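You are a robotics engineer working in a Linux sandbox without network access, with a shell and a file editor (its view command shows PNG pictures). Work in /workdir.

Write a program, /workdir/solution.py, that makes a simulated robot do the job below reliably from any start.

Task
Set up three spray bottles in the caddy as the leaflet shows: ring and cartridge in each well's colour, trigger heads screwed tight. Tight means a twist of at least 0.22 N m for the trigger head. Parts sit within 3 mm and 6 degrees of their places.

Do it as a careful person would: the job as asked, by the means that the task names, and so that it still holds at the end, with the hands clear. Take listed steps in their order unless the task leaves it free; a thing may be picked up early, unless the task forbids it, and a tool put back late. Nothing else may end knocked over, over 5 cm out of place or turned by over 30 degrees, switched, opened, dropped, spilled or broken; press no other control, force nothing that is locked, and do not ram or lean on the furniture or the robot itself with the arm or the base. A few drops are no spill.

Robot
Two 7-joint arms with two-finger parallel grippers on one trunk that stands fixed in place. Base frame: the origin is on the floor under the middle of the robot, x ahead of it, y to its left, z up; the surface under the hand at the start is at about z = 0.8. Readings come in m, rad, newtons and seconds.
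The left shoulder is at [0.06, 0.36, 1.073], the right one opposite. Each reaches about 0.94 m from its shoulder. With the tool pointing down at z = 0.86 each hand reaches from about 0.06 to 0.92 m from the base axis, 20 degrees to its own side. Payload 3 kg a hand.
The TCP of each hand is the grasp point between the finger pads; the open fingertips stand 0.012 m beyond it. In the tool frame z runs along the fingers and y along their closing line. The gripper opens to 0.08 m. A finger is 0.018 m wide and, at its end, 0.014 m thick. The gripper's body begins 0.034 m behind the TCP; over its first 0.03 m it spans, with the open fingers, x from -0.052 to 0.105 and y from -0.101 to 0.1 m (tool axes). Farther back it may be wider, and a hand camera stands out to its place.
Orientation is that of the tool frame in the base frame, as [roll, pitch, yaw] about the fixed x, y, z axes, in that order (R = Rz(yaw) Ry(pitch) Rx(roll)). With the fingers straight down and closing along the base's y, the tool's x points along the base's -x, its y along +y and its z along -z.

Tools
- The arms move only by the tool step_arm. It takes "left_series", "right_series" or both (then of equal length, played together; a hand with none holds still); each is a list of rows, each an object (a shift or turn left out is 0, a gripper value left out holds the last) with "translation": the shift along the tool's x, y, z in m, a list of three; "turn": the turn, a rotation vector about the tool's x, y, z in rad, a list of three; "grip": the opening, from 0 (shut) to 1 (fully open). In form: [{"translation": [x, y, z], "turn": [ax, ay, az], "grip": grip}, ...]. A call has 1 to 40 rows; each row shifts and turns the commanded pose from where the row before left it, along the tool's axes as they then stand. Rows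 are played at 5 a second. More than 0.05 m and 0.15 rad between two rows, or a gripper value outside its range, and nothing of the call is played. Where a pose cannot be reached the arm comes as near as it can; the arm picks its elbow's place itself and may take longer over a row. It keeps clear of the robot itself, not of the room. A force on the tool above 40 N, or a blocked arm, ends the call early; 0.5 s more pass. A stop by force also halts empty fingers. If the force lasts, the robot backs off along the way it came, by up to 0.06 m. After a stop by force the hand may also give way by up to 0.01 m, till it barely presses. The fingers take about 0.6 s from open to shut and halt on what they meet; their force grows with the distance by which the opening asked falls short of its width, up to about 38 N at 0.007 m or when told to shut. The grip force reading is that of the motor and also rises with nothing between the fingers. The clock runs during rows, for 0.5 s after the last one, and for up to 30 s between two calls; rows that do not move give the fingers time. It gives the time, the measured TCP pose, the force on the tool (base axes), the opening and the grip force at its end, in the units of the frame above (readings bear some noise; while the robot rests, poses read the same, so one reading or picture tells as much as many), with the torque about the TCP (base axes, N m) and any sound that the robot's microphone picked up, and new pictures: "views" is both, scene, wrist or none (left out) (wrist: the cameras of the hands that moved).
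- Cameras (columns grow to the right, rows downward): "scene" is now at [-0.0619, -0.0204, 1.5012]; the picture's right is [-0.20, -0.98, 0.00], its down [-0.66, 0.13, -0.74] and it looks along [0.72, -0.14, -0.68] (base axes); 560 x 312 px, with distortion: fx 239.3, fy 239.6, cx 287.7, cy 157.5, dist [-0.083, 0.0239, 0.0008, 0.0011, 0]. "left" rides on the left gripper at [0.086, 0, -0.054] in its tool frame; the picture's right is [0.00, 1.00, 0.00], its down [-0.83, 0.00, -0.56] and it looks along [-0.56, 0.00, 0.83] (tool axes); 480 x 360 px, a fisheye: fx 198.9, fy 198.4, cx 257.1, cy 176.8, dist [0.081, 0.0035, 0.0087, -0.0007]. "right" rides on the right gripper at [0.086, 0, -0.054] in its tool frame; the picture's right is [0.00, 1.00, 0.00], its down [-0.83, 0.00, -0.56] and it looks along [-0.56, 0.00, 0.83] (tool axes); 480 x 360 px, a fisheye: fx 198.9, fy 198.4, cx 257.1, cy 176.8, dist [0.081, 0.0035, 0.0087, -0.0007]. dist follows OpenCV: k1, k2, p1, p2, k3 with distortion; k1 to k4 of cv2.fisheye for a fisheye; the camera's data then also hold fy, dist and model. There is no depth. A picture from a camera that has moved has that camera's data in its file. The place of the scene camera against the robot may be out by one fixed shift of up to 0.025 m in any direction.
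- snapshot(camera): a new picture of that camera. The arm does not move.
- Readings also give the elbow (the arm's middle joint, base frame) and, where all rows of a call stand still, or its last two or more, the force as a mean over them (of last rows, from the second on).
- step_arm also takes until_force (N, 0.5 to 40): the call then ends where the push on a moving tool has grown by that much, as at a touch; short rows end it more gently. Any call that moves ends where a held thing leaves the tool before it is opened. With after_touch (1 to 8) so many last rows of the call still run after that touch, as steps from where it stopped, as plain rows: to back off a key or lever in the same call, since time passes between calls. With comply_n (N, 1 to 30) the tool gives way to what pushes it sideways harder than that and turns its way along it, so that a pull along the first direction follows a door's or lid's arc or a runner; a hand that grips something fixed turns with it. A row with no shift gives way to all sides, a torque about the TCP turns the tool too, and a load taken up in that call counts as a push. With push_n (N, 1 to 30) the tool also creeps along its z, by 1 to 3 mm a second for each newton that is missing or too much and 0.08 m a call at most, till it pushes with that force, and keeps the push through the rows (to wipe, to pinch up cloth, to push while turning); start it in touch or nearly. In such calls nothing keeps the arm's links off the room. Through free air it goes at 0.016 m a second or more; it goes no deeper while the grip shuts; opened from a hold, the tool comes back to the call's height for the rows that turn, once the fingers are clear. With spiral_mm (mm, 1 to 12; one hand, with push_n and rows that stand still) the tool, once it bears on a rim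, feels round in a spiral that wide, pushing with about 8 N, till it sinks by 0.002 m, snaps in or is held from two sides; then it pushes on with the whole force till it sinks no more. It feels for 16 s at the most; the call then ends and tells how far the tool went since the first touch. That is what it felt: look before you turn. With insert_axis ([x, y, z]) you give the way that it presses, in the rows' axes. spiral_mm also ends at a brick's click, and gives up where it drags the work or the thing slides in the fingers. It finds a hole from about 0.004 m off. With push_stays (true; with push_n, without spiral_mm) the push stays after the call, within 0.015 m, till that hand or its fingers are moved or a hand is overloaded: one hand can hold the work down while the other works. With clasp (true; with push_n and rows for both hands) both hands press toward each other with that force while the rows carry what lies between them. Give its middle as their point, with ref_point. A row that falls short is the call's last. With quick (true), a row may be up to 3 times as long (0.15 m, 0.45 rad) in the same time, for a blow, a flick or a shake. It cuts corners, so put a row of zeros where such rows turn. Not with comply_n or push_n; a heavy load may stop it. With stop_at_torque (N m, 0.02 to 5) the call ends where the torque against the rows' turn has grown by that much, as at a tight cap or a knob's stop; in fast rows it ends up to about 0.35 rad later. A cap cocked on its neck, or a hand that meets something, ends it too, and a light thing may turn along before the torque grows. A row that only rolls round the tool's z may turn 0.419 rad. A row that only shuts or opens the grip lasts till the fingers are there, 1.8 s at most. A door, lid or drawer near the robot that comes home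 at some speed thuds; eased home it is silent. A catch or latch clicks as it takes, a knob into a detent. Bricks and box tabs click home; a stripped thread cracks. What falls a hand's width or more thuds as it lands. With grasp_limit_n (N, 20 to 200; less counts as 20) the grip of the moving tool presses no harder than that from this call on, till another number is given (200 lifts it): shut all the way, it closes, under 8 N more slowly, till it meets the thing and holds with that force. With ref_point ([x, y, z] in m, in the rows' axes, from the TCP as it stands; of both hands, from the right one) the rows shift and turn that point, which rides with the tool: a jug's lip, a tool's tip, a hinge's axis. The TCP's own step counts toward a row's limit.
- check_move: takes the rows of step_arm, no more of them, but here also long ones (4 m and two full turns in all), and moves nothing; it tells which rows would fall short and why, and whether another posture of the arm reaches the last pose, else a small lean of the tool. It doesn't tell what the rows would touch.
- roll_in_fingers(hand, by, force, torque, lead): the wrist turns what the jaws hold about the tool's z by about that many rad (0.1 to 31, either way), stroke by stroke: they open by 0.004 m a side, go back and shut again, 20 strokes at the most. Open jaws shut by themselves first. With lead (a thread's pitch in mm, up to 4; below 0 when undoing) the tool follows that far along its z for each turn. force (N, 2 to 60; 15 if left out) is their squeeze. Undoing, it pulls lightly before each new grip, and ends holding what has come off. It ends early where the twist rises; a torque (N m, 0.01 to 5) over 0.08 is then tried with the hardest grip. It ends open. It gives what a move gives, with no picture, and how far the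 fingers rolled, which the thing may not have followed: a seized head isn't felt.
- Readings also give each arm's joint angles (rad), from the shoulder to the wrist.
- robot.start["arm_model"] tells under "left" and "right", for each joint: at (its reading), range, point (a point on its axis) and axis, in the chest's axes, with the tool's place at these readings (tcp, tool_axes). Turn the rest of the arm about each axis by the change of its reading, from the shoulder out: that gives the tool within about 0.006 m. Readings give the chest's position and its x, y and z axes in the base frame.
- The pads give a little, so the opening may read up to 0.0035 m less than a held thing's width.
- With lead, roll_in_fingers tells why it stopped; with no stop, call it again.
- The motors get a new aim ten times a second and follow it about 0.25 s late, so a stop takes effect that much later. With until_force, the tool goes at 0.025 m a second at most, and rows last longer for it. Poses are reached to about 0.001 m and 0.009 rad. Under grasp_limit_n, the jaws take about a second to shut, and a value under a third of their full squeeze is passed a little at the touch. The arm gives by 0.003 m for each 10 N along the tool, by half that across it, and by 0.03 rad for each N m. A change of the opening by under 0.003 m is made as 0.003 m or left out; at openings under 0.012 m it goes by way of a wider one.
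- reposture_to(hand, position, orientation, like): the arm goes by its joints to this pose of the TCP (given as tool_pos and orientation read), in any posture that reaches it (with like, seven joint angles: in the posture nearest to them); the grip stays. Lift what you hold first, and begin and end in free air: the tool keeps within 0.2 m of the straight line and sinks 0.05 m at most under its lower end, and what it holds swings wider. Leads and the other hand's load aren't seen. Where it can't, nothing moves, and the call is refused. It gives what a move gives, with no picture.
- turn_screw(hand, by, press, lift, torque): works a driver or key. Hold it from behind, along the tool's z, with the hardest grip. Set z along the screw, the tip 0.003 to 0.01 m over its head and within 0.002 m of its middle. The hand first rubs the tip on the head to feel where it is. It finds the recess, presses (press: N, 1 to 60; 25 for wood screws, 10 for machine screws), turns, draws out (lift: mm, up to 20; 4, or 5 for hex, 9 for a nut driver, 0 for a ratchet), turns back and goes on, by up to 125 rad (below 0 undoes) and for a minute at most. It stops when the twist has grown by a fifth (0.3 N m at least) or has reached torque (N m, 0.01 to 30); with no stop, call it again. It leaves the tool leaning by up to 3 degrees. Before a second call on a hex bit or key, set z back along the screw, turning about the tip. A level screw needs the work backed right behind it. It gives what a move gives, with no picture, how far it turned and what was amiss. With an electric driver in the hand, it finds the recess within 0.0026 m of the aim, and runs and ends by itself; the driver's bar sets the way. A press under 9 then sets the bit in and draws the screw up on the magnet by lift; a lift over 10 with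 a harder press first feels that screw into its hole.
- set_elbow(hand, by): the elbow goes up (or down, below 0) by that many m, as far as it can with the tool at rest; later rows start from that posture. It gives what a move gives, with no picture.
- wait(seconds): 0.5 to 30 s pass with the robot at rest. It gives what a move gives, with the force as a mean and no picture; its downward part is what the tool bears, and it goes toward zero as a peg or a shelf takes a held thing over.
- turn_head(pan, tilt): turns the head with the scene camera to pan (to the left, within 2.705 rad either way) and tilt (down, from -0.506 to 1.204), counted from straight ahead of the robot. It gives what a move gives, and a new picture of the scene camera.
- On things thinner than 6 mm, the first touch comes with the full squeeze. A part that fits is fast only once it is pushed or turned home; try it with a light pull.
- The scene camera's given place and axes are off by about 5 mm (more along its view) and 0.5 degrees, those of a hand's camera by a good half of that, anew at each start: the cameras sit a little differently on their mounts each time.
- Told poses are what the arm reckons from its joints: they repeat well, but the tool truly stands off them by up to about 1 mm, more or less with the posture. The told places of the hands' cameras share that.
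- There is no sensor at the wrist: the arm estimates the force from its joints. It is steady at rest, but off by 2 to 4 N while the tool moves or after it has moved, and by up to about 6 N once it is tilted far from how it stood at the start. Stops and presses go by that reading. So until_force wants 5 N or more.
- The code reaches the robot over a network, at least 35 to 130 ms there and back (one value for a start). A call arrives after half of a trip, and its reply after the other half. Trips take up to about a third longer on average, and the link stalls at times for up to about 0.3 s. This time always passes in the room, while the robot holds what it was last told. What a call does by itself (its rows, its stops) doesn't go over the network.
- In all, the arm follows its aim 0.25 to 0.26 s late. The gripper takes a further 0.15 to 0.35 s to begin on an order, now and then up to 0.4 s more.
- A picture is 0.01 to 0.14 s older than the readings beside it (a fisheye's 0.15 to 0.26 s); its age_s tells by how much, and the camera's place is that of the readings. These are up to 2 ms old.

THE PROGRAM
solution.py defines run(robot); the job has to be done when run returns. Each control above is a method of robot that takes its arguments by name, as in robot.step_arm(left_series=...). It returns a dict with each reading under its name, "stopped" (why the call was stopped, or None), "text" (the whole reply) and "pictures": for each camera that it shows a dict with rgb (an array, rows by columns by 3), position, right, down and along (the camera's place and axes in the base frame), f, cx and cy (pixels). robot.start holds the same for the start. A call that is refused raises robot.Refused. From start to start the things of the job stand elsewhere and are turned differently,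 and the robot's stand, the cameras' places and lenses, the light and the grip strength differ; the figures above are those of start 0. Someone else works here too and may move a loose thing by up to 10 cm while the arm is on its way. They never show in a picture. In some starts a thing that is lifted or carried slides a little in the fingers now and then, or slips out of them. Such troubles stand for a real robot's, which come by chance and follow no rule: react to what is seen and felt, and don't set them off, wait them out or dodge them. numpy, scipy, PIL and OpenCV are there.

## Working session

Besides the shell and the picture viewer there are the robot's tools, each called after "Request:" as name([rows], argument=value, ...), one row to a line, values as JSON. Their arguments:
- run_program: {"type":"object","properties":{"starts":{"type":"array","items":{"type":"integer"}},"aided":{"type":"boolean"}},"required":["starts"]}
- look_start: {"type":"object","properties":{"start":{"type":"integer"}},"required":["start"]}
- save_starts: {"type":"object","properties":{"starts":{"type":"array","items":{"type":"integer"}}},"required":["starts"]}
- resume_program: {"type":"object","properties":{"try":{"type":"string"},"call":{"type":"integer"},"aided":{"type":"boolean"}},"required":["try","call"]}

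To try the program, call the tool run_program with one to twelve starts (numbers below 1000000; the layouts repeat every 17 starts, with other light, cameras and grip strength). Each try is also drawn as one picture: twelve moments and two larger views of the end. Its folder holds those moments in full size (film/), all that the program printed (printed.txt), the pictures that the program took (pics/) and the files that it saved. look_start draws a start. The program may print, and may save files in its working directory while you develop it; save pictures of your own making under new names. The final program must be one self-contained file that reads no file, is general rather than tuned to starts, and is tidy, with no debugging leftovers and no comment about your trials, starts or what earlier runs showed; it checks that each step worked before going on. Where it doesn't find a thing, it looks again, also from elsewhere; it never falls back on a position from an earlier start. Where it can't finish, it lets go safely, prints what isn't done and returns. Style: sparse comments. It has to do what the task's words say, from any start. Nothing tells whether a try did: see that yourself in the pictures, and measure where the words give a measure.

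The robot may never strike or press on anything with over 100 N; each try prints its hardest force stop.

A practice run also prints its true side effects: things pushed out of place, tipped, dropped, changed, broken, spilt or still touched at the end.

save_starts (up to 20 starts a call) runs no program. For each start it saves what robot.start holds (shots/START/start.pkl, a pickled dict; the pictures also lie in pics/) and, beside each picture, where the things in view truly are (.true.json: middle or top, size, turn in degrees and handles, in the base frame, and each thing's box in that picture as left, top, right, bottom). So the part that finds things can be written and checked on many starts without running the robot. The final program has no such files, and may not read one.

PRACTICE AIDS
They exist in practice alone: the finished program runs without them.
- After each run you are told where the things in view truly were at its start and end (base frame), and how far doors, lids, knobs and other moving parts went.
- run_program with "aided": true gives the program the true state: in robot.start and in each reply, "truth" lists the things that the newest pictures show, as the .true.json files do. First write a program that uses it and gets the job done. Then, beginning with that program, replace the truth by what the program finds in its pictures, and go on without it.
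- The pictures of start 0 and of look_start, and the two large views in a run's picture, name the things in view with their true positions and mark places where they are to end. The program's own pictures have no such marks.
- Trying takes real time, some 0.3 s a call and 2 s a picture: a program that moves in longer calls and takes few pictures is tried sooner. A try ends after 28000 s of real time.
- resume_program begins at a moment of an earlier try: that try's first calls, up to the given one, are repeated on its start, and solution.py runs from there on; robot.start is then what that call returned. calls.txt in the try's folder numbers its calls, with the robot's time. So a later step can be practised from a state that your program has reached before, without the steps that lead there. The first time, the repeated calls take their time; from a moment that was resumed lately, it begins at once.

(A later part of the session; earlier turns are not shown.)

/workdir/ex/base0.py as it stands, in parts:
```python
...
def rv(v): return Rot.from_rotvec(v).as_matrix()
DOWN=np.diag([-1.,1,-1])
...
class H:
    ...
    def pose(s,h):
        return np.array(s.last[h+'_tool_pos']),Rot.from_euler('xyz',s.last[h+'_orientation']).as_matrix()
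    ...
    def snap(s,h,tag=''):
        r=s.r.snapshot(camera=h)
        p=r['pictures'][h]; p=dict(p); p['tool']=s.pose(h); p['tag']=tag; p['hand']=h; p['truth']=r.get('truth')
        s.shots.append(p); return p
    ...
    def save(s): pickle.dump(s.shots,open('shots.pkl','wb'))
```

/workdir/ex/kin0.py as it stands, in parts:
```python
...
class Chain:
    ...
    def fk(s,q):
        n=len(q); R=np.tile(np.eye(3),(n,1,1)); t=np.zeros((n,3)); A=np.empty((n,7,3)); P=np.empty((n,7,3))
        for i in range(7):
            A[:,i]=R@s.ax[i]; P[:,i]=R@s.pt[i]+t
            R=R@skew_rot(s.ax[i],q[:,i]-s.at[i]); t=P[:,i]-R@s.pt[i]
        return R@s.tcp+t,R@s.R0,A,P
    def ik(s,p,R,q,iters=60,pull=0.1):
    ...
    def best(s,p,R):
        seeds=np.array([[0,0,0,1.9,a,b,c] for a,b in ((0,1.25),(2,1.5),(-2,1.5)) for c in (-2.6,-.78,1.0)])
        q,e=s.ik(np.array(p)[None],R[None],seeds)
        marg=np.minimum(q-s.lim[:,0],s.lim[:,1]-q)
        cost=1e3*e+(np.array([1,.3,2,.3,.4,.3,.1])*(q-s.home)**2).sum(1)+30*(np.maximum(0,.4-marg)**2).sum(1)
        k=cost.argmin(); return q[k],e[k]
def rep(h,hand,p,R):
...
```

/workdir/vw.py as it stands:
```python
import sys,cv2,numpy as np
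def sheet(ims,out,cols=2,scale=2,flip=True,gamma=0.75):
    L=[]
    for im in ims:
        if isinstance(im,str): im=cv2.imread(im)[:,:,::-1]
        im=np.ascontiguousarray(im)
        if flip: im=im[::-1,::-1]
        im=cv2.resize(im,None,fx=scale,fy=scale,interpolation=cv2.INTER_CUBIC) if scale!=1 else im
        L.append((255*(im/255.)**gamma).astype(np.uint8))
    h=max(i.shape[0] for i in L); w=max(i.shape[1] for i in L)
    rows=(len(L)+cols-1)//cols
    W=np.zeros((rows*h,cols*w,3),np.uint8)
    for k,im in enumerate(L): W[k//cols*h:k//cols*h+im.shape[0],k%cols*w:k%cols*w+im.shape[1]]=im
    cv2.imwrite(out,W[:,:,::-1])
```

View /workdir/v/a.png

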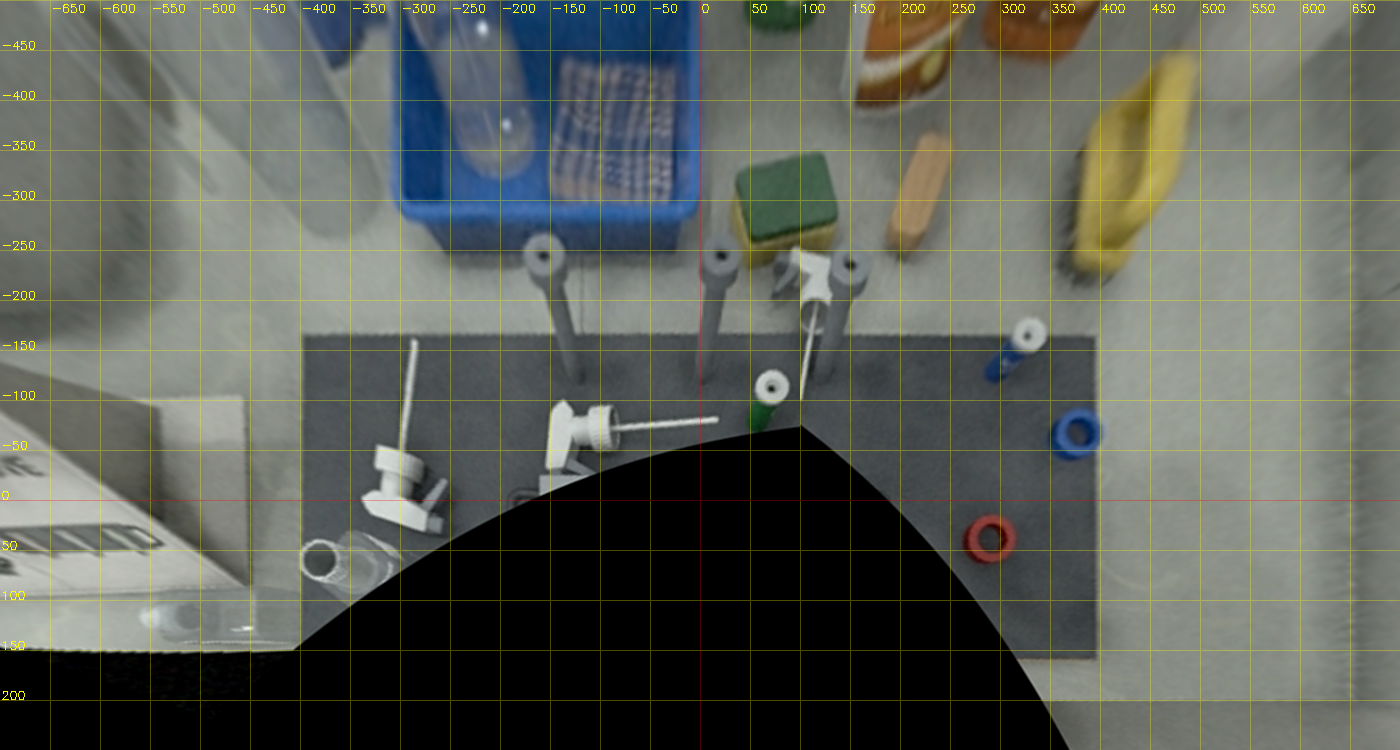

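```bash
cd /workdir
cat > ex/hl.py <<'E'
np.set_printoptions(suppress=True,linewidth=200)
def Z(a): return rv([0,0,np.radians(a)])
def truth(h,name,near=None,cam='right'):
    t=h.snap(cam,name)['truth']
    t=[x for x in t if name in x['name']]
    if not t: print('no',name); return None
    if near is not None: t.sort(key=lambda x:np.linalg.norm(np.array(x['centre'])[:2]-np.array(near)[:2]))
    print('  truth',t[0]['name'],t[0]['centre'],t[0]['yaw'],t[0]['tilt'],t[0]['foot_top_z']); return t[0]
def say(h,hand,tag):
    L=h.last; extra=[l for l in L['text'].split('\n') if not l.startswith(('left_','right_','chest','head pan','clock','left joints','right joints','truth'))]
    print(tag,L[hand+'_tool_pos'],'F',L[hand+'_wrist_force'],'T',L[hand+'_torque'],'w',L[hand+'_gripper_width'],L[hand+'_grip_force'],'t',L['clock'],[e[:200] for e in extra])
def grip(h,hand,w,**k):
    h.last=h.r.step_arm(**{hand+'_series':[dict(grip=w/0.08)]},**k); say(h,hand,'grip')
def shift(h,hand,d,step=0.01,**k):
    p,R=h.pose(hand); n=int(min(40,max(1,np.ceil(np.linalg.norm(d)/step))))
    h.last=h.r.step_arm(**{hand+'_series':[dict(translation=[float(x) for x in R.T@np.array(d)/n])]*n},**k); say(h,hand,'shift')
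def still(h,hand,n=3,**k):
    h.last=h.r.step_arm(**{hand+'_series':[{}]*n},**k); say(h,hand,'still')
E
cat > ex/e4.py <<'E'
def run(robot):
    h=H(robot); r='right'
    rep(h,'left',[0.3,0.4,1.25],DOWN)
    rep(h,r,[0.416,-0.118,1.0],Z(-7)@DOWN)
    t=truth(h,'square bottle',[0.416,-0.118]); c=np.array(t['centre']); yaw=(t['yaw']+45)%90-45
    rep(h,r,[c[0],c[1],1.0],Z(yaw)@DOWN); shift(h,r,[0,0,-0.101],0.02); grip(h,r,0); shift(h,r,[0,0,0.08],0.02)
    truth(h,'square bottle',c)
    W=np.array([0.535,-0.08,0])
    rep(h,r,W+[0,0,0.97],DOWN); t=truth(h,'square bottle',W)
    shift(h,r,[0,0,-0.08],0.005,until_force=8); truth(h,'square bottle',W)
    grip(h,r,0.07); shift(h,r,[0,0,0.1],0.02); t=truth(h,'square bottle',W); W=np.array(t['centre'])*[1,1,0]; top=t['foot_top_z'][1]
    rep(h,r,[0.526,-0.458,1.0],DOWN)
    t=truth(h,'red code'); c=np.array(t['centre'])
    rep(h,r,[c[0],c[1],0.93],DOWN); shift(h,r,[0,0,0.826-0.93],0.02); grip(h,r,0); shift(h,r,[0,0,0.18],0.03)
    truth(h,'red code')
    rep(h,r,W+[0,0,top+0.03],DOWN); truth(h,'red code')
    shift(h,r,[0,0,-0.055],0.004,until_force=8); truth(h,'red code')
    still(h,r,8,push_n=15); truth(h,'red code')
    grip(h,r,0.07); shift(h,r,[0,0,0.09],0.02); truth(h,'red code')
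    rep(h,r,[0.419,-0.332,1.0],DOWN)
    t=truth(h,'red refill'); c=np.array(t['centre'])
    rep(h,r,[c[0],c[1],0.95],DOWN); shift(h,r,[0,0,0.866-0.95],0.02); grip(h,r,0); shift(h,r,[0,0,0.15],0.03)
    truth(h,'red refill')
    rep(h,r,W+[0,0,top+0.07],DOWN); truth(h,'red refill')
    shift(h,r,[0,0,-0.065],0.004,until_force=8); truth(h,'red refill')
    grip(h,r,0.05); shift(h,r,[0,0,0.04],0.02); truth(h,'red refill')
    grip(h,r,0); shift(h,r,[0,0,-0.05],0.004,until_force=25); shift(h,r,[0,0,0.08],0.02); truth(h,'red refill'); grip(h,r,0.08)
    h.save()
E
cat ex/base0.py ex/kin0.py ex/hl.py ex/e4.py > solution.py
```

```text
(no output)
```

Request:
run_program(starts=[14], aided=true)

```text
start 14: the program ran to its end; ended at 62 s after 50 calls; force stops 0; side effects: none; picture: runs/006_start14/film.png
truly, at the start (base frame, m): square bottle middle [0.416, -0.118, 0.87], turned 83.0 degrees; red code ring middle [0.526, -0.458, 0.818], turned 45.0 degrees; red refill cartridge middle [0.419, -0.332, 0.836], turned 67.0 degrees; square bottle middle [0.452, 0.271, 0.825], turned -179.0 degrees; blue code ring middle [0.626, -0.541, 0.818], turned 53.0 degrees; blue refill cartridge middle [0.69, -0.468, 0.836], turned -82.0 degrees; square bottle middle [0.478, 0.089, 0.87], turned -39.0 degrees; green code ring middle [0.436, -0.225, 0.818], turned 171.0 degrees; green refill cartridge middle [0.641, -0.234, 0.836], turned 0.0 degrees; trigger head middle [0.724, -0.276, 0.824], turned -13.0 degrees; trigger head middle [0.611, 0.08, 0.836], turned 161.0 degrees; trigger head middle [0.609, -0.113, 0.836], turned 84.0 degrees; bottle caddy middle [0.535, -0.18, 0.833], turned -90.0 degrees; bottle caddy leaflet middle [0.572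, 0.481, 0.933], turned -88.0 degrees; bottle caddy board middle [0.57, -0.18, 0.863], turned -90.0 degrees
truly, at the end (base frame, m): square bottle middle [0.536, -0.079, 0.874], turned 90.0 degrees; red code ring middle [0.536, -0.079, 0.908], turned 34.0 degrees; red refill cartridge middle [0.536, -0.079, 0.911], turned 67.0 degrees; square bottle middle [0.452, 0.271, 0.825], turned -179.0 degrees; blue code ring middle [0.626, -0.541, 0.818], turned 53.0 degrees; blue refill cartridge middle [0.69, -0.468, 0.836], turned -82.0 degrees; square bottle middle [0.478, 0.089, 0.87], turned -39.0 degrees; green code ring middle [0.436, -0.225, 0.818], turned 171.0 degrees; green refill cartridge middle [0.641, -0.234, 0.836], turned 0.0 degrees; trigger head middle [0.724, -0.276, 0.824], turned -13.0 degrees; trigger head middle [0.611, 0.08, 0.836], turned 161.0 degrees; trigger head middle [0.609, -0.113, 0.836], turned 84.0 degrees; bottle caddy middle [0.535, -0.18, 0.833], turned -90.0 degrees; bottle caddy board middle [0.57, -0.18, 0.863], turned -90.0 degrees; spray head middle [0.921, 0.022, 0.945], turned -97.0 degrees; sponge middle [0.841, -0.261, 0.816]
truly, parts that move: left double base unit door turns from 0 (shut) to 108 (open) degrees: 0 at the start, 0 to 0 on the way, 0 at the end
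 0.913]
grip [0.5357, -0.0789, 0.9142] F [1.0, 0.5, -0.2] T [0.08, -0.08, -0.01] w 0.0697 0.1 t 35.3 []
shift [0.5359, -0.0791, 0.9972] F [0.0, 1.4, -1.1] T [-0.01, -0.29, -0.02] w 0.0697 0.0 t 36.8 []
  truth red code ring [0.535, -0.079, 0.908] 34.0 0 [0.902, 0.915]
right rep [ 0.419 -0.332  1.   ] ik 0.0 q [ 0.04 -0.49  0.04  2.76  0.02  0.87  0.06] dq 0.003 err [-0.1 -0.2  0.2] [-0.002 -0.002  0.004] fk [ 0.3 -0.2  0.1] dt 1.9 None
  truth red refill cartridge [0.419, -0.332, 0.836] 67.0 0 [0.812, 0.861]
right rep [ 0.419 -0.332  0.95 ] ik 0.0 q [ 0.04 -0.37  0.04  2.81  0.02  0.7   0.06] dq 0.005 err [ 0.1 -0.3  0. ] [-0.004 -0.     0.004] fk [ 0.4 -0.2  0.5] dt 1.1 None
shift [0.4188, -0.3317, 0.8661] F [1.5, 0.2, -0.6] T [0.27, 0.0, -0.03] w 0.0697 0.1 t 41.4 []
grip [0.4189, -0.3317, 0.8661] F [1.7, 0.2, -0.8] T [0.25, 0.06, -0.02] w 0.0262 26.7 t 42.8 []
shift [0.4185, -0.3322, 1.0163] F [0.5, 0.9, 0.1] T [-0.02, -0.23, -0.06] w 0.0262 27.2 t 44.3 []
  truth red refill cartridge [0.418, -0.332, 0.987] 67.0 1 [0.962, 1.011]
right rep [ 0.535 -0.079  1.002] ik 0.0 q [ 0.36  0.09  0.17  2.14 -0.02  0.91  0.55] dq 0.036 err [-0.4 -0.7 -0.3] [0.002 0.001 0.002] fk [-0.4 -0.4 -0.6] dt 2.6 None
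  truth red refill cartridge [0.535, -0.08, 0.972] 67.0 0 [0.948, 0.997]
shift [0.5353, -0.0795, 0.9434] F [-0.3, 1.1, 0.9] T [0.05, -0.32, -0.09] w 0.0262 26.9 t 51.1 ["stopped in row 17 (right hand): the force on the tool changed by as much as was asked; the commanded pose now lies on the row's line, as far along as the tool got"]
  truth red refill cartridge [0.535, -0.08, 0.914] 67.0 0 [0.889, 0.938]
grip [0.5348, -0.0791, 0.9431] F [0.4, 0.7, -1.3] T [-0.09, -0.25, -0.14] w 0.0503 0.1 t 53.1 []
shift [0.5343, -0.0787, 0.9827] F [0.3, 0.7, -1.6] T [0.12, -0.06, -0.13] w 0.0503 0.1 t 54.1 []
  truth red refill cartridge [0.536, -0.079, 0.911] 67.0 0 [0.887, 0.936]
grip [0.5348, -0.0786, 0.983] F [0.7, 1.1, -0.4] T [0.02, -0.03, -0.14] w 0.0 21.7 t 55.7 []
shift [0.5358, -0.0788, 0.948] F [0.0, 0.8, 2.5] T [0.11, -0.27, -0.04] w 0.0 21.6 t 59.1 ["stopped in row 13 (right hand): the force on the tool changed by as much as was asked; the commanded pose now lies on the row's line, as far along as the tool got"]
shift [0.535, -0.0787, 1.0274] F [0.2, 1.0, -0.9] T [0.12, -0.05, 0.0] w 0.0 21.2 t 60.4 []
  truth red refill cartridge [0.536, -0.079, 0.911] 67.0 0 [0.887, 0.936]
grip [0.5351, -0.0787, 1.0274] F [0.2, 1.1, -1.0] T [0.09, -0.07, 0.0] w 0.08 0.0 t 61.9 []
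```

```bash
cd /workdir; head -32 runs/006_start14/printed.txt | cut -c1-170 | grep -v ' rep ' ; python3 -c "
from vw import *
import pickle
S=pickle.load(open('runs/006_start14/shots.pkl','rb'))
sheet([S[i]['rgb'][90:345,130:390] for i in (2,3,4,7,8,10,13,16)],'v/a.png',cols=4,scale=1.9)
"
```

```text
  truth square bottle [0.416, -0.118, 0.87] 83.0 0 [0.812, 0.928]
shift [0.4159, -0.1185, 0.8989] F [1.2, -0.5, -0.2] T [0.15, -0.04, 0.03] w 0.08 0.0 t 6.2 []
grip [0.4158, -0.1185, 0.8991] F [1.1, -0.4, -0.1] T [0.16, -0.07, 0.01] w 0.0467 26.2 t 8.1 []
shift [0.4156, -0.1181, 0.9793] F [1.3, 0.9, -0.6] T [0.02, -0.07, -0.12] w 0.0467 26.3 t 9.4 []
  truth square bottle [0.415, -0.118, 0.951] 83.0 0 [0.892, 1.009]
  truth square bottle [0.535, -0.08, 0.941] 90.0 0 [0.882, 0.999]
shift [0.5352, -0.0796, 0.903] F [1.6, 1.4, 0.1] T [-0.04, -0.03, 0.03] w 0.0467 26.6 t 14.6 ["stopped in row 15 (right hand): the force on the tool changed by as much as
  truth square bottle [0.535, -0.08, 0.874] 90.0 0 [0.816, 0.932]
grip [0.5352, -0.0796, 0.903] F [1.3, 1.3, -0.5] T [-0.06, -0.02, 0.03] w 0.0697 0.0 t 15.9 []
shift [0.5352, -0.0806, 1.0026] F [0.0, 1.0, -1.0] T [0.09, -0.25, -0.03] w 0.0697 0.1 t 17.4 []
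  truth square bottle [0.535, -0.079, 0.874] 90.0 0 [0.816, 0.932]
  truth red code ring [0.526, -0.458, 0.818] 45.0 0 [0.812, 0.825]
shift [0.526, -0.4581, 0.8265] F [-0.6, 2.0, 0.4] T [-0.02, -0.12, -0.18] w 0.0697 0.1 t 22.2 []
grip [0.5259, -0.4581, 0.8263] F [-0.7, 1.5, 0.2] T [0.0, -0.12, -0.2] w 0.0431 27.3 t 23.9 []
shift [0.5255, -0.4582, 1.0068] F [1.5, 0.1, 0.0] T [0.12, 0.03, -0.11] w 0.0431 27.2 t 25.7 []
  truth red code ring [0.525, -0.458, 1.0] 45.0 0 [0.993, 1.006]
  truth red code ring [0.534, -0.078, 0.954] 34.0 0 [0.947, 0.96]
shift [0.5353, -0.0793, 0.9161] F [1.7, 0.3, -0.7] T [0.15, 0.01, -0.04] w 0.0428 25.5 t 31.0 ["stopped in row 14 (right hand): the force on the tool changed by as much a
  truth red code ring [0.535, -0.079, 0.908] 34.0 0 [0.902, 0.915]
still [0.5351, -0.0793, 0.912] F [-1.4, -1.0, 11.0] T [0.16, -0.15, -0.06] w 0.0429 25.6 t 33.2 []
  truth red code ring [0.535, -0.079, 0.906] 34.0 0 [0.899, 0.913]
grip [0.5357, -0.0789, 0.9142] F [1.0, 0.5, -0.2] T [0.08, -0.08, -0.01] w 0.0697 0.1 t 35.3 []
shift [0.5359, -0.0791, 0.9972] F [0.0, 1.4, -1.1] T [-0.01, -0.29, -0.02] w 0.0697 0.0 t 36.8 []
  truth red code ring [0.535, -0.079, 0.908] 34.0 0 [0.902, 0.915]
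```

View /workdir/v/a.png

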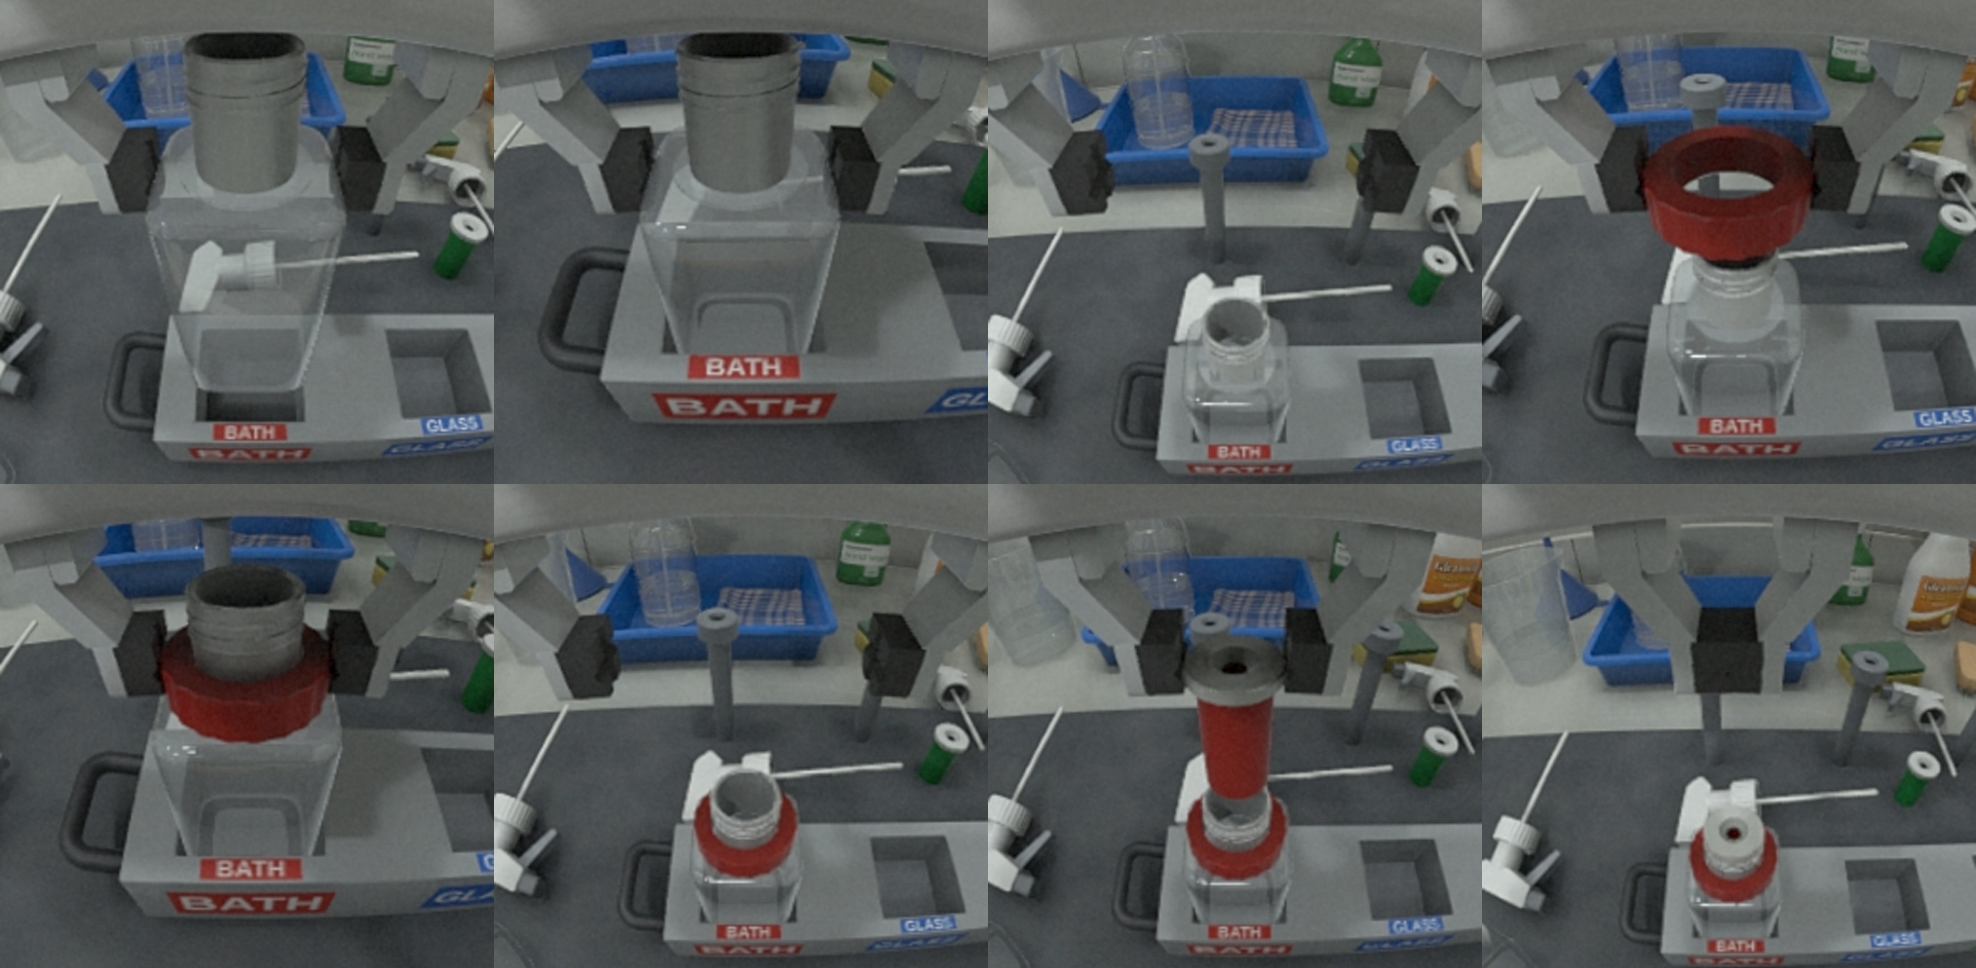

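```bash
cd /workdir
cat > ex/e5.py <<'E'
def run(robot):
    h=H(robot); r='right'
    rep(h,r,[0.478,0.089,1.03],Z(51)@DOWN)
    t=truth(h,'square bottle',[0.478,0.089]); c=np.array(t['centre'])
    rep(h,r,[c[0],c[1],1.0],Z(51)@DOWN); shift(h,r,[0,0,-0.101],0.02); grip(h,r,0); shift(h,r,[0,0,0.2],0.03)
    W=np.array([0.535,-0.18,0])
    rep(h,r,W+[0,0,1.1],DOWN);rep(h,r,W+[0,0,0.99],Z(0)@DOWN)
    shift(h,r,[0,0,-0.06],0.02);shift(h,r,[0,0,-0.03],0.005,until_force=8); grip(h,r,0.07); shift(h,r,[0,0,0.15],0.03)
    a=np.radians(161); ax=np.array([np.cos(a),np.sin(a),0]); w=np.cross(ax,[0,0,1])
    col=np.array([0.611,0.08,0.8335])+0.0265*ax+0.0125*w
    R=Z(163.7-180)@rv([0,-np.radians(15),0])@DOWN
    rep(h,r,col+[0,0,0.22],R); grip(h,r,0.048); truth(h,'trigger',col)
    rep(h,r,col+[0,0,0.1],R); truth(h,'trigger',col)
    shift(h,r,[0,0,-0.07],0.02); shift(h,r,[0,0,-0.03],0.005,until_force=8); truth(h,'trigger',col); grip(h,r,0); truth(h,'trigger',col)
    shift(h,r,[0,0,0.25],0.03); truth(h,'trigger',col)
    R=Z(60)@rv([0,-np.radians(86),0])@DOWN
    rep(h,r,[0.535,-0.08,1.15],R); truth(h,'trigger',[0.535,-0.08])
    rep(h,r,[0.535,-0.08,1.065],R); truth(h,'trigger',[0.535,-0.08])
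    h.save()
E
cat ex/base0.py ex/kin0.py ex/hl.py ex/e5.py > solution.py
```

```text
(no output)
```

Request:
resume_program(try="006_start14", call=50, aided=true)

```text
start 14: the program ran to its end; ended at 94 s after 28 calls; force stops 0; side effects: caddy head1 is still touched; picture: runs/007_start14/film.png
truly, at the start (base frame, m): square bottle middle [0.416, -0.118, 0.87], turned 83.0 degrees; red code ring middle [0.526, -0.458, 0.818], turned 45.0 degrees; red refill cartridge middle [0.419, -0.332, 0.836], turned 67.0 degrees; square bottle middle [0.452, 0.271, 0.825], turned -179.0 degrees; blue code ring middle [0.626, -0.541, 0.818], turned 53.0 degrees; blue refill cartridge middle [0.69, -0.468, 0.836], turned -82.0 degrees; square bottle middle [0.478, 0.089, 0.87], turned -39.0 degrees; green code ring middle [0.436, -0.225, 0.818], turned 171.0 degrees; green refill cartridge middle [0.641, -0.234, 0.836], turned 0.0 degrees; trigger head middle [0.724, -0.276, 0.824], turned -13.0 degrees; trigger head middle [0.611, 0.08, 0.836], turned 161.0 degrees; trigger head middle [0.609, -0.113, 0.836], turned 84.0 degrees; bottle caddy middle [0.535, -0.18, 0.833], turned -90.0 degrees; bottle caddy leaflet middle [0.572, 0.481, 0.933], turned -88.0 degrees; bottle caddy board middle [0.57, -0.18, 0.863], turned -90.0 degrees
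truly, at the end (base frame, m): square bottle middle [0.536, -0.079, 0.874], turned 90.0 degrees; red code ring middle [0.536, -0.079, 0.908], turned 34.0 degrees; red refill cartridge middle [0.536, -0.08, 0.911], turned 68.0 degrees; square bottle middle [0.452, 0.271, 0.825], turned -179.0 degrees; blue code ring middle [0.626, -0.541, 0.818], turned 53.0 degrees; blue refill cartridge middle [0.69, -0.468, 0.836], turned -82.0 degrees; square bottle middle [0.535, -0.18, 0.874], turned -90.0 degrees; green code ring middle [0.436, -0.225, 0.818], turned 171.0 degrees; green refill cartridge middle [0.641, -0.234, 0.836], turned 0.0 degrees; trigger head middle [0.724, -0.276, 0.824], turned -13.0 degrees; trigger head middle [0.612, 0.081, 1.086], turned 162.0 degrees; trigger head middle [0.609, -0.113, 0.836], turned 84.0 degrees; blue nozzle middle [0.928, 0.073, 1.068], turned to 0.0 degrees (shut 0.0, open 90.0); spray head middle [0.921, 0.022, 0.945], turned -97.0 degrees; blue trigger middle [0.928, 0.073, 1.032], turned to -0.0 degrees (shut 0.0, open 30.0); measuring jug middle [0.875, 0.2, 0.872], turned 110.0 degrees
truly, parts that move: left double base unit door turns from 0 (shut) to 108 (open) degrees: 0 at the start, 0 to 0 on the way, 0 at the end; blue trigger turns from 0 (shut) to 30 (open) degrees: -0 at the start, -0 to -0 on the way, -0 at the end; blue nozzle turns from 0 (shut) to 90 (open) degrees: 0 at the start, 0 to 0 on the way, 0 at the end
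 T [0.12, 0.12, -0.02] w 0.08 0.1 t 67.7 []
grip [0.478, 0.0892, 0.8992] F [1.4, 0.6, -0.6] T [0.11, 0.12, -0.04] w 0.0469 25.8 t 69.4 []
shift [0.4784, 0.0899, 1.0997] F [-0.3, 0.6, -2.1] T [0.13, -0.28, -0.06] w 0.0469 25.2 t 71.3 []
right rep [ 0.535 -0.18   1.1  ] ik 0.0 q [ 0.23 -0.14  0.13  2.15  0.02  1.13  0.35] dq 0.069 err [ 0.4  0.9 -0.5] [0.002 0.    0.   ] fk [-0.1 -0.1 -0. ] dt 2.3 None
right rep [ 0.535 -0.18   0.99 ] ik 0.0 q [ 0.24 -0.01  0.12  2.31  0.    0.85  0.36] dq 0.055 err [-0.2 -0.2 -0.1] [ 0.002 -0.002  0.   ] fk [-0.3 -0.7 -0.2] dt 2.0 None
shift [0.5354, -0.1801, 0.9301] F [-0.5, 0.7, -1.9] T [0.18, -0.23, -0.12] w 0.0469 25.3 t 76.7 []
shift [0.5352, -0.1801, 0.9032] F [0.9, 1.2, -1.2] T [-0.01, -0.1, -0.05] w 0.0469 25.7 t 78.8 ["stopped in row 6 (right hand): the force on the tool changed by as much as was asked; the commanded pose now lies on the row's line, as far along as the tool got"]
grip [0.5352, -0.18, 0.9032] F [0.7, 1.3, -1.2] T [-0.04, -0.11, -0.05] w 0.0699 0.2 t 80.1 []
shift [0.5355, -0.18, 1.0532] F [0.2, 0.9, -1.1] T [0.04, -0.17, 0.1] w 0.0699 0.0 t 81.7 []
right rep [0.59  0.1   1.054] ik 0.0 q [ 0.61  0.43  0.19  1.57 -0.35  1.05  1.22] dq 0.013 err [-0.5  0.8  0.7] [-0.001 -0.    -0.002] fk [-0.2 -0.9 -1. ] dt 2.1 None
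grip [0.5897, 0.1011, 1.0541] F [1.4, 1.0, -1.9] T [0.05, -0.09, -0.12] w 0.0479 0.1 t 84.8 []
  truth trigger head [0.611, 0.08, 0.836] 161.0 101 [0.803, 0.869]
right rep [0.59  0.1   0.934] ik 0.0 q [ 0.61  0.56  0.16  1.68 -0.43  0.82  1.31] dq 0.002 err [-0.1  0.7  0.3] [-0.001 -0.    -0.002] fk [ 0.1 -0.7 -0.3] dt 1.2 None
  truth trigger head [0.611, 0.08, 0.836] 161.0 101 [0.803, 0.869]
shift [0.59, 0.1002, 0.8636] F [0.0, 0.9, -1.8] T [0.0, -0.27, -0.13] w 0.0479 0.2 t 87.4 []
shift [0.5898, 0.1001, 0.8341] F [1.0, 1.3, -0.1] T [0.01, -0.15, -0.02] w 0.0479 0.0 t 89.2 []
  truth trigger head [0.611, 0.08, 0.836] 161.0 101 [0.803, 0.869]
grip [0.5898, 0.1001, 0.8339] F [1.1, 1.5, -0.3] T [0.01, -0.13, -0.01] w 0.0348 27.1 t 90.9 []
  truth trigger head [0.611, 0.081, 0.836] 162.0 101 [0.803, 0.869]
shift [0.5901, 0.1002, 1.0836] F [-0.5, 1.0, -2.2] T [0.07, -0.28, -0.22] w 0.0348 26.5 t 93.3 []
  truth trigger head [0.611, 0.081, 1.086] 162.0 101 [1.053, 1.119]
refused it found no way there; nothing moved
  truth trigger head [0.609, -0.113, 0.836] 84.0 101 [0.803, 0.869]
refused it found no way there; nothing moved
  truth trigger head [0.609, -0.113, 0.836] 84.0 101 [0.803, 0.869]
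```

```bash
cd /workdir
python3 -c "
from vw import *
import pickle
S=pickle.load(open('runs/007_start14/shots.pkl','rb'))
sheet([S[i]['rgb'][60:360,100:420] for i in (2,4,5)],'v/a.png',cols=3,scale=2)
"; tail -5 runs/007_start14/calls.txt
cat > ex/k1.py <<'E'
exec(open('ex/base0.py').read()); exec(open('ex/kin0.py').read()); exec(open('ex/hl.py').read())
st=pickle.load(open('shots/14/start.pkl','rb')); ch=Chain(st,'right')
seeds=np.array([[a*-.3,0,s,1.9,a,b,c] for s in (0,) for a,b in ((0,1.25),(1.5,1.5),(-1.5,1.5),(2.5,1),(-2.5,1)) for c in (-2.6,-.78,1.0)])
for p in ([0.535,-0.08,0.96],[0.685,-0.33,0.96],[0.585,-0.38,0.96]):
  for az in (-90,-45,0,45,90,135):
    R=Z(az)@rv([0,-np.radians(86),0])@DOWN
    q,e=ch.ik(np.array(p)[None],R[None],seeds,100)
    out=[]
    for qq,ee in zip(q,e):
        if ee<1e-3 and not any(abs(qq-o).max()<.3 for o in out): out.append(qq)
    print(p,az,[(np.round(o,1).tolist(),round(float(ch.fk(o[None])[3][0,4,2]),2)) for o in out])
E
python3 ex/k1.py
```

```text
72 91.0 s snapshot
73 93.3 s step_arm
74 93.4 s snapshot
75 93.5 s snapshot
76 93.7 s snapshot
[0.535, -0.08, 0.96] -90 []
[0.535, -0.08, 0.96] -45 [([-1.0, -1.5, 1.8, 2.2, -0.0, 0.7, 1.8], 0.99)]
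[0.535, -0.08, 0.96] 0 [([0.6, 0.2, 0.2, 2.5, -2.3, 1.2, -3.5], 1.06)]
[0.535, -0.08, 0.96] 45 [([0.3, 0.1, 0.2, 2.6, 2.7, 1.1, -3.0], 1.06), ([-1.1, 1.4, 1.4, 2.4, 2.8, 0.5, 2.0], 1.01)]
[0.535, -0.08, 0.96] 90 [([0.1, 0.3, 0.1, 2.3, 1.7, 1.4, -2.6], 1.05)]
[0.535, -0.08, 0.96] 135 [([0.0, 0.7, 0.1, 1.7, 1.0, 1.9, -2.5], 1.04)]
[0.685, -0.33, 0.96] -90 []
[0.685, -0.33, 0.96] -45 [([-1.6, -1.6, 1.7, 2.3, -0.1, 0.0, 1.8], 1.0)]
[0.685, -0.33, 0.96] 0 []
[0.685, -0.33, 0.96] 45 [([-0.2, 0.4, -0.0, 2.2, 2.1, 1.2, -2.7], 1.05)]
[0.685, -0.33, 0.96] 90 [([-0.3, 0.7, 0.0, 1.7, 1.3, 1.7, -2.4], 1.04)]
[0.685, -0.33, 0.96] 135 []
[0.585, -0.38, 0.96] -90 []
[0.585, -0.38, 0.96] -45 [([0.2, 0.2, 0.0, 2.5, -2.0, 1.3, -3.5], 1.06), ([-1.4, -1.7, 1.8, 2.7, -0.0, -0.1, 1.8], 1.0), ([-1.6, -1.5, 2.0, 2.3, 1.9, -0.3, -0.1], 0.89)]
[0.585, -0.38, 0.96] 0 []
[0.585, -0.38, 0.96] 45 [([-0.3, 0.2, -0.1, 2.5, 1.9, 1.3, -2.7], 1.05), ([1.4, -1.5, -1.7, 2.5, 1.0, 0.1, -2.6], 1.05), ([1.6, -1.5, -2.0, 2.1, -2.4, -0.4, 0.6], 0.9)]
[0.585, -0.38, 0.96] 90 [([-0.4, 0.5, -0.1, 2.0, 1.2, 1.8, -2.6], 1.05), ([1.5, -1.6, -1.8, 2.1, -0.1, 1.1, -1.7], 0.99)]
[0.585, -0.38, 0.96] 135 [([-0.3, 0.9, 0.0, 1.3, 0.7, 2.3, -2.6], 1.05)]
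```

View /workdir/v/a.png

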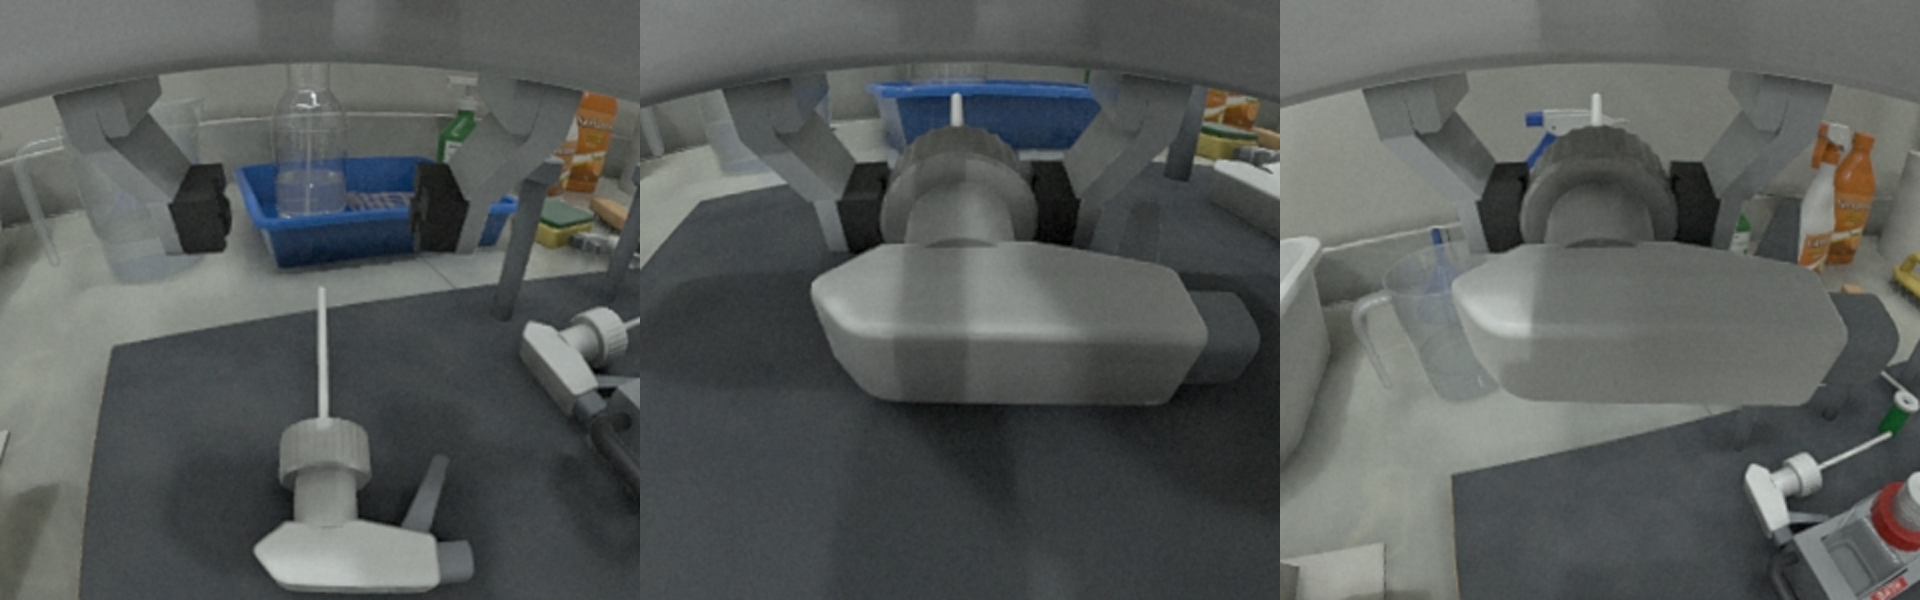

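```bash
cd /workdir; cat >> ex/hl.py <<'E'
def hop(h,hand,p,R,n=2):
    if not hasattr(h,'ch'): h.ch={k:Chain(h.start,k) for k in ('left','right')}
    ch=h.ch[hand]; q,e=ch.best(p,R); q0=np.array(h.last[hand+'_joint angles']); t0=h.last['clock']
    for i in range(1,n+1):
        qi=q0+(q-q0)*i/n; c,C=[a[0] for a in ch.fk(qi[None])[:2]]
        if i==n: c,C=np.array(p),R
        h.last=h.r.reposture_to(hand=hand,position=[float(x) for x in c],orientation=[float(x) for x in Rot.from_matrix(C).as_euler('xyz')],like=[float(x) for x in qi])
        print('hop',np.round(qi,2),np.round(c,3),round(h.last['clock']-t0,1))
E
cat > ex/e6.py <<'E'
def run(robot):
    h=H(robot); r='right'
    W=np.array([0.536,-0.0795,0])
    R=Z(60+180)@rv([0,np.radians(86),0])@DOWN
    hop(h,r,W+[0,0,1.15],R,1)
    truth(h,'trigger',W)
    rep(h,r,W+[0,0,1.06],R); t=truth(h,'trigger',W)
    shift(h,r,[0,0,-0.02],0.005,until_force=6); truth(h,'trigger',W)
    shift(h,r,[0,0,-0.03],0.005,until_force=6); truth(h,'trigger',W)
    shift(h,r,[0,0,-0.045],0.005,until_force=6); truth(h,'trigger',W)
    h.save()
E
cat ex/base0.py ex/kin0.py ex/hl.py ex/e6.py > solution.py
```

```text
(no output)
```

Request:
resume_program(try="007_start14", call=74, aided=true)

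```text
start 14: the program ran to its end; ended at 105 s after 10 calls; force stops 0; side effects: caddy head1 is still touched; picture: runs/008_start14/film.png
truly, at the start (base frame, m): square bottle middle [0.416, -0.118, 0.87], turned 83.0 degrees; red code ring middle [0.526, -0.458, 0.818], turned 45.0 degrees; red refill cartridge middle [0.419, -0.332, 0.836], turned 67.0 degrees; square bottle middle [0.452, 0.271, 0.825], turned -179.0 degrees; blue code ring middle [0.626, -0.541, 0.818], turned 53.0 degrees; blue refill cartridge middle [0.69, -0.468, 0.836], turned -82.0 degrees; square bottle middle [0.478, 0.089, 0.87], turned -39.0 degrees; green code ring middle [0.436, -0.225, 0.818], turned 171.0 degrees; green refill cartridge middle [0.641, -0.234, 0.836], turned 0.0 degrees; trigger head middle [0.724, -0.276, 0.824], turned -13.0 degrees; trigger head middle [0.611, 0.08, 0.836], turned 161.0 degrees; trigger head middle [0.609, -0.113, 0.836], turned 84.0 degrees; bottle caddy middle [0.535, -0.18, 0.833], turned -90.0 degrees; bottle caddy leaflet middle [0.572, 0.481, 0.933], turned -88.0 degrees; bottle caddy board middle [0.57, -0.18, 0.863], turned -90.0 degrees
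truly, at the end (base frame, m): square bottle middle [0.536, -0.079, 0.874], turned 90.0 degrees; red code ring middle [0.536, -0.079, 0.909], turned 34.0 degrees; red refill cartridge middle [0.537, -0.079, 0.912], turned 66.0 degrees; square bottle middle [0.452, 0.271, 0.825], turned -179.0 degrees; blue code ring middle [0.626, -0.541, 0.818], turned 53.0 degrees; blue refill cartridge middle [0.69, -0.468, 0.836], turned -82.0 degrees; square bottle middle [0.535, -0.18, 0.874], turned -90.0 degrees; green code ring middle [0.436, -0.225, 0.818], turned 171.0 degrees; green refill cartridge middle [0.641, -0.234, 0.836], turned 0.0 degrees; trigger head middle [0.724, -0.276, 0.824], turned -13.0 degrees; trigger head middle [0.526, -0.072, 0.939], turned -120.0 degrees; trigger head middle [0.609, -0.113, 0.836], turned 84.0 degrees; bottle caddy middle [0.535, -0.18, 0.833], turned -90.0 degrees; bottle caddy board middle [0.57, -0.18, 0.863], turned -90.0 degrees; sponge middle [0.841, -0.261, 0.816]; plastic tray middle [0.91, -0.04, 0.826], turned -90.0 degrees
truly, parts that move: blue nozzle turns from 0 (shut) to 90 (open) degrees: 0 at the start, 0 to 0 on the way, 0 at the end; blue trigger turns from 0 (shut) to 30 (open) degrees: -0 at the start, -0 to -0 on the way, -0 at the end
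hop [ 0.27 -0.27  0.12  2.49  2.19  0.86  0.73] [ 0.536 -0.08   1.15 ] 4.3
  truth trigger head [0.527, -0.071, 1.125] -119.0 1 [1.046, 1.203]
right rep [ 0.536 -0.08   1.06 ] ik 0.0 q [ 0.25 -0.09  0.11  2.54  2.29  1.    0.51] dq 0.05 err [ 0.  -0.7 -0.7] [0.001 0.001 0.005] fk [ 0.  -0.8 -0.7] dt 1.2 None
  truth trigger head [0.527, -0.071, 1.034] -119.0 1 [0.955, 1.113]
shift [0.5355, -0.0802, 1.0395] F [1.6, 2.6, -2.0] T [0.28, -0.44, -0.04] w 0.0348 26.7 t 100.3 []
  truth trigger head [0.527, -0.071, 1.014] -120.0 1 [0.935, 1.093]
shift [0.5361, -0.0799, 1.01] F [1.5, 2.6, -2.0] T [0.16, -0.39, 0.01] w 0.0348 27.3 t 102.1 []
  truth trigger head [0.527, -0.071, 0.985] -120.0 1 [0.906, 1.063]
shift [0.5355, -0.0805, 0.9644] F [1.9, 3.1, -2.0] T [0.33, -0.39, -0.08] w 0.0348 26.7 t 104.6 []
  truth trigger head [0.526, -0.072, 0.939] -120.0 1 [0.86, 1.018]
```

```bash
cd /workdir; python3 -c "
from vw import *
import pickle
S=pickle.load(open('runs/008_start14/shots.pkl','rb'))
sheet([S[i]['rgb'][240:345,180:335] for i in (0,1,2,3)],'v/a.png',cols=4,scale=3)
"; tail -2 runs/008_start14/calls.txt
cat > ex/e7.py <<'E'
def turn(h,hand,a,n,dz=0,**k):
    h.last=h.r.step_arm(**{hand+'_series':[dict(turn=[0,0,a/n],translation=[0,0,dz/n])]*n},**k); say(h,hand,'turn j7=%.2f'%h.last[hand+'_joint angles'][6])
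def run(robot):
    h=H(robot); r='right'
    W=np.array([0.536,-0.0795,0])
    shift(h,r,[0,0,-0.03],0.004,until_force=6); truth(h,'trigger',W)
    grip(h,r,0.046); truth(h,'trigger',W)
    p,R=h.pose(r); shift(h,r,-R[:,2]*0.06,0.01); t=truth(h,'trigger',W)
    shift(h,r,[0,0,0.12],0.03)
    c=np.array(t['centre']); n=c[:2]-W[:2]; yaw=np.degrees(np.arctan2(n[1],n[0])); print('nozzle',yaw)
    yaw=t['yaw']+90+180*round((yaw-t['yaw']-90)/180)
    top=c[2]+0.078
    hop(h,r,W+[0,0,1.1],Z(yaw)@DOWN,1); truth(h,'trigger',W)
    rep(h,r,W+[0,0,top+0.04],Z(yaw)@DOWN);truth(h,'trigger',W)
    shift(h,r,[0,0,-0.04-0.007],0.01); grip(h,r,0); truth(h,'trigger',W)
    still(h,r,5,push_n=5)
    for i in range(8):
        turn(h,r,0.6,4,push_n=5,stop_at_torque=0.25); truth(h,'trigger',W)
        if h.last['stopped']: break
    h.save()
E
cat ex/base0.py ex/kin0.py ex/hl.py ex/e7.py > solution.py
```

```text
83 104.6 s step_arm
84 104.6 s snapshot
```

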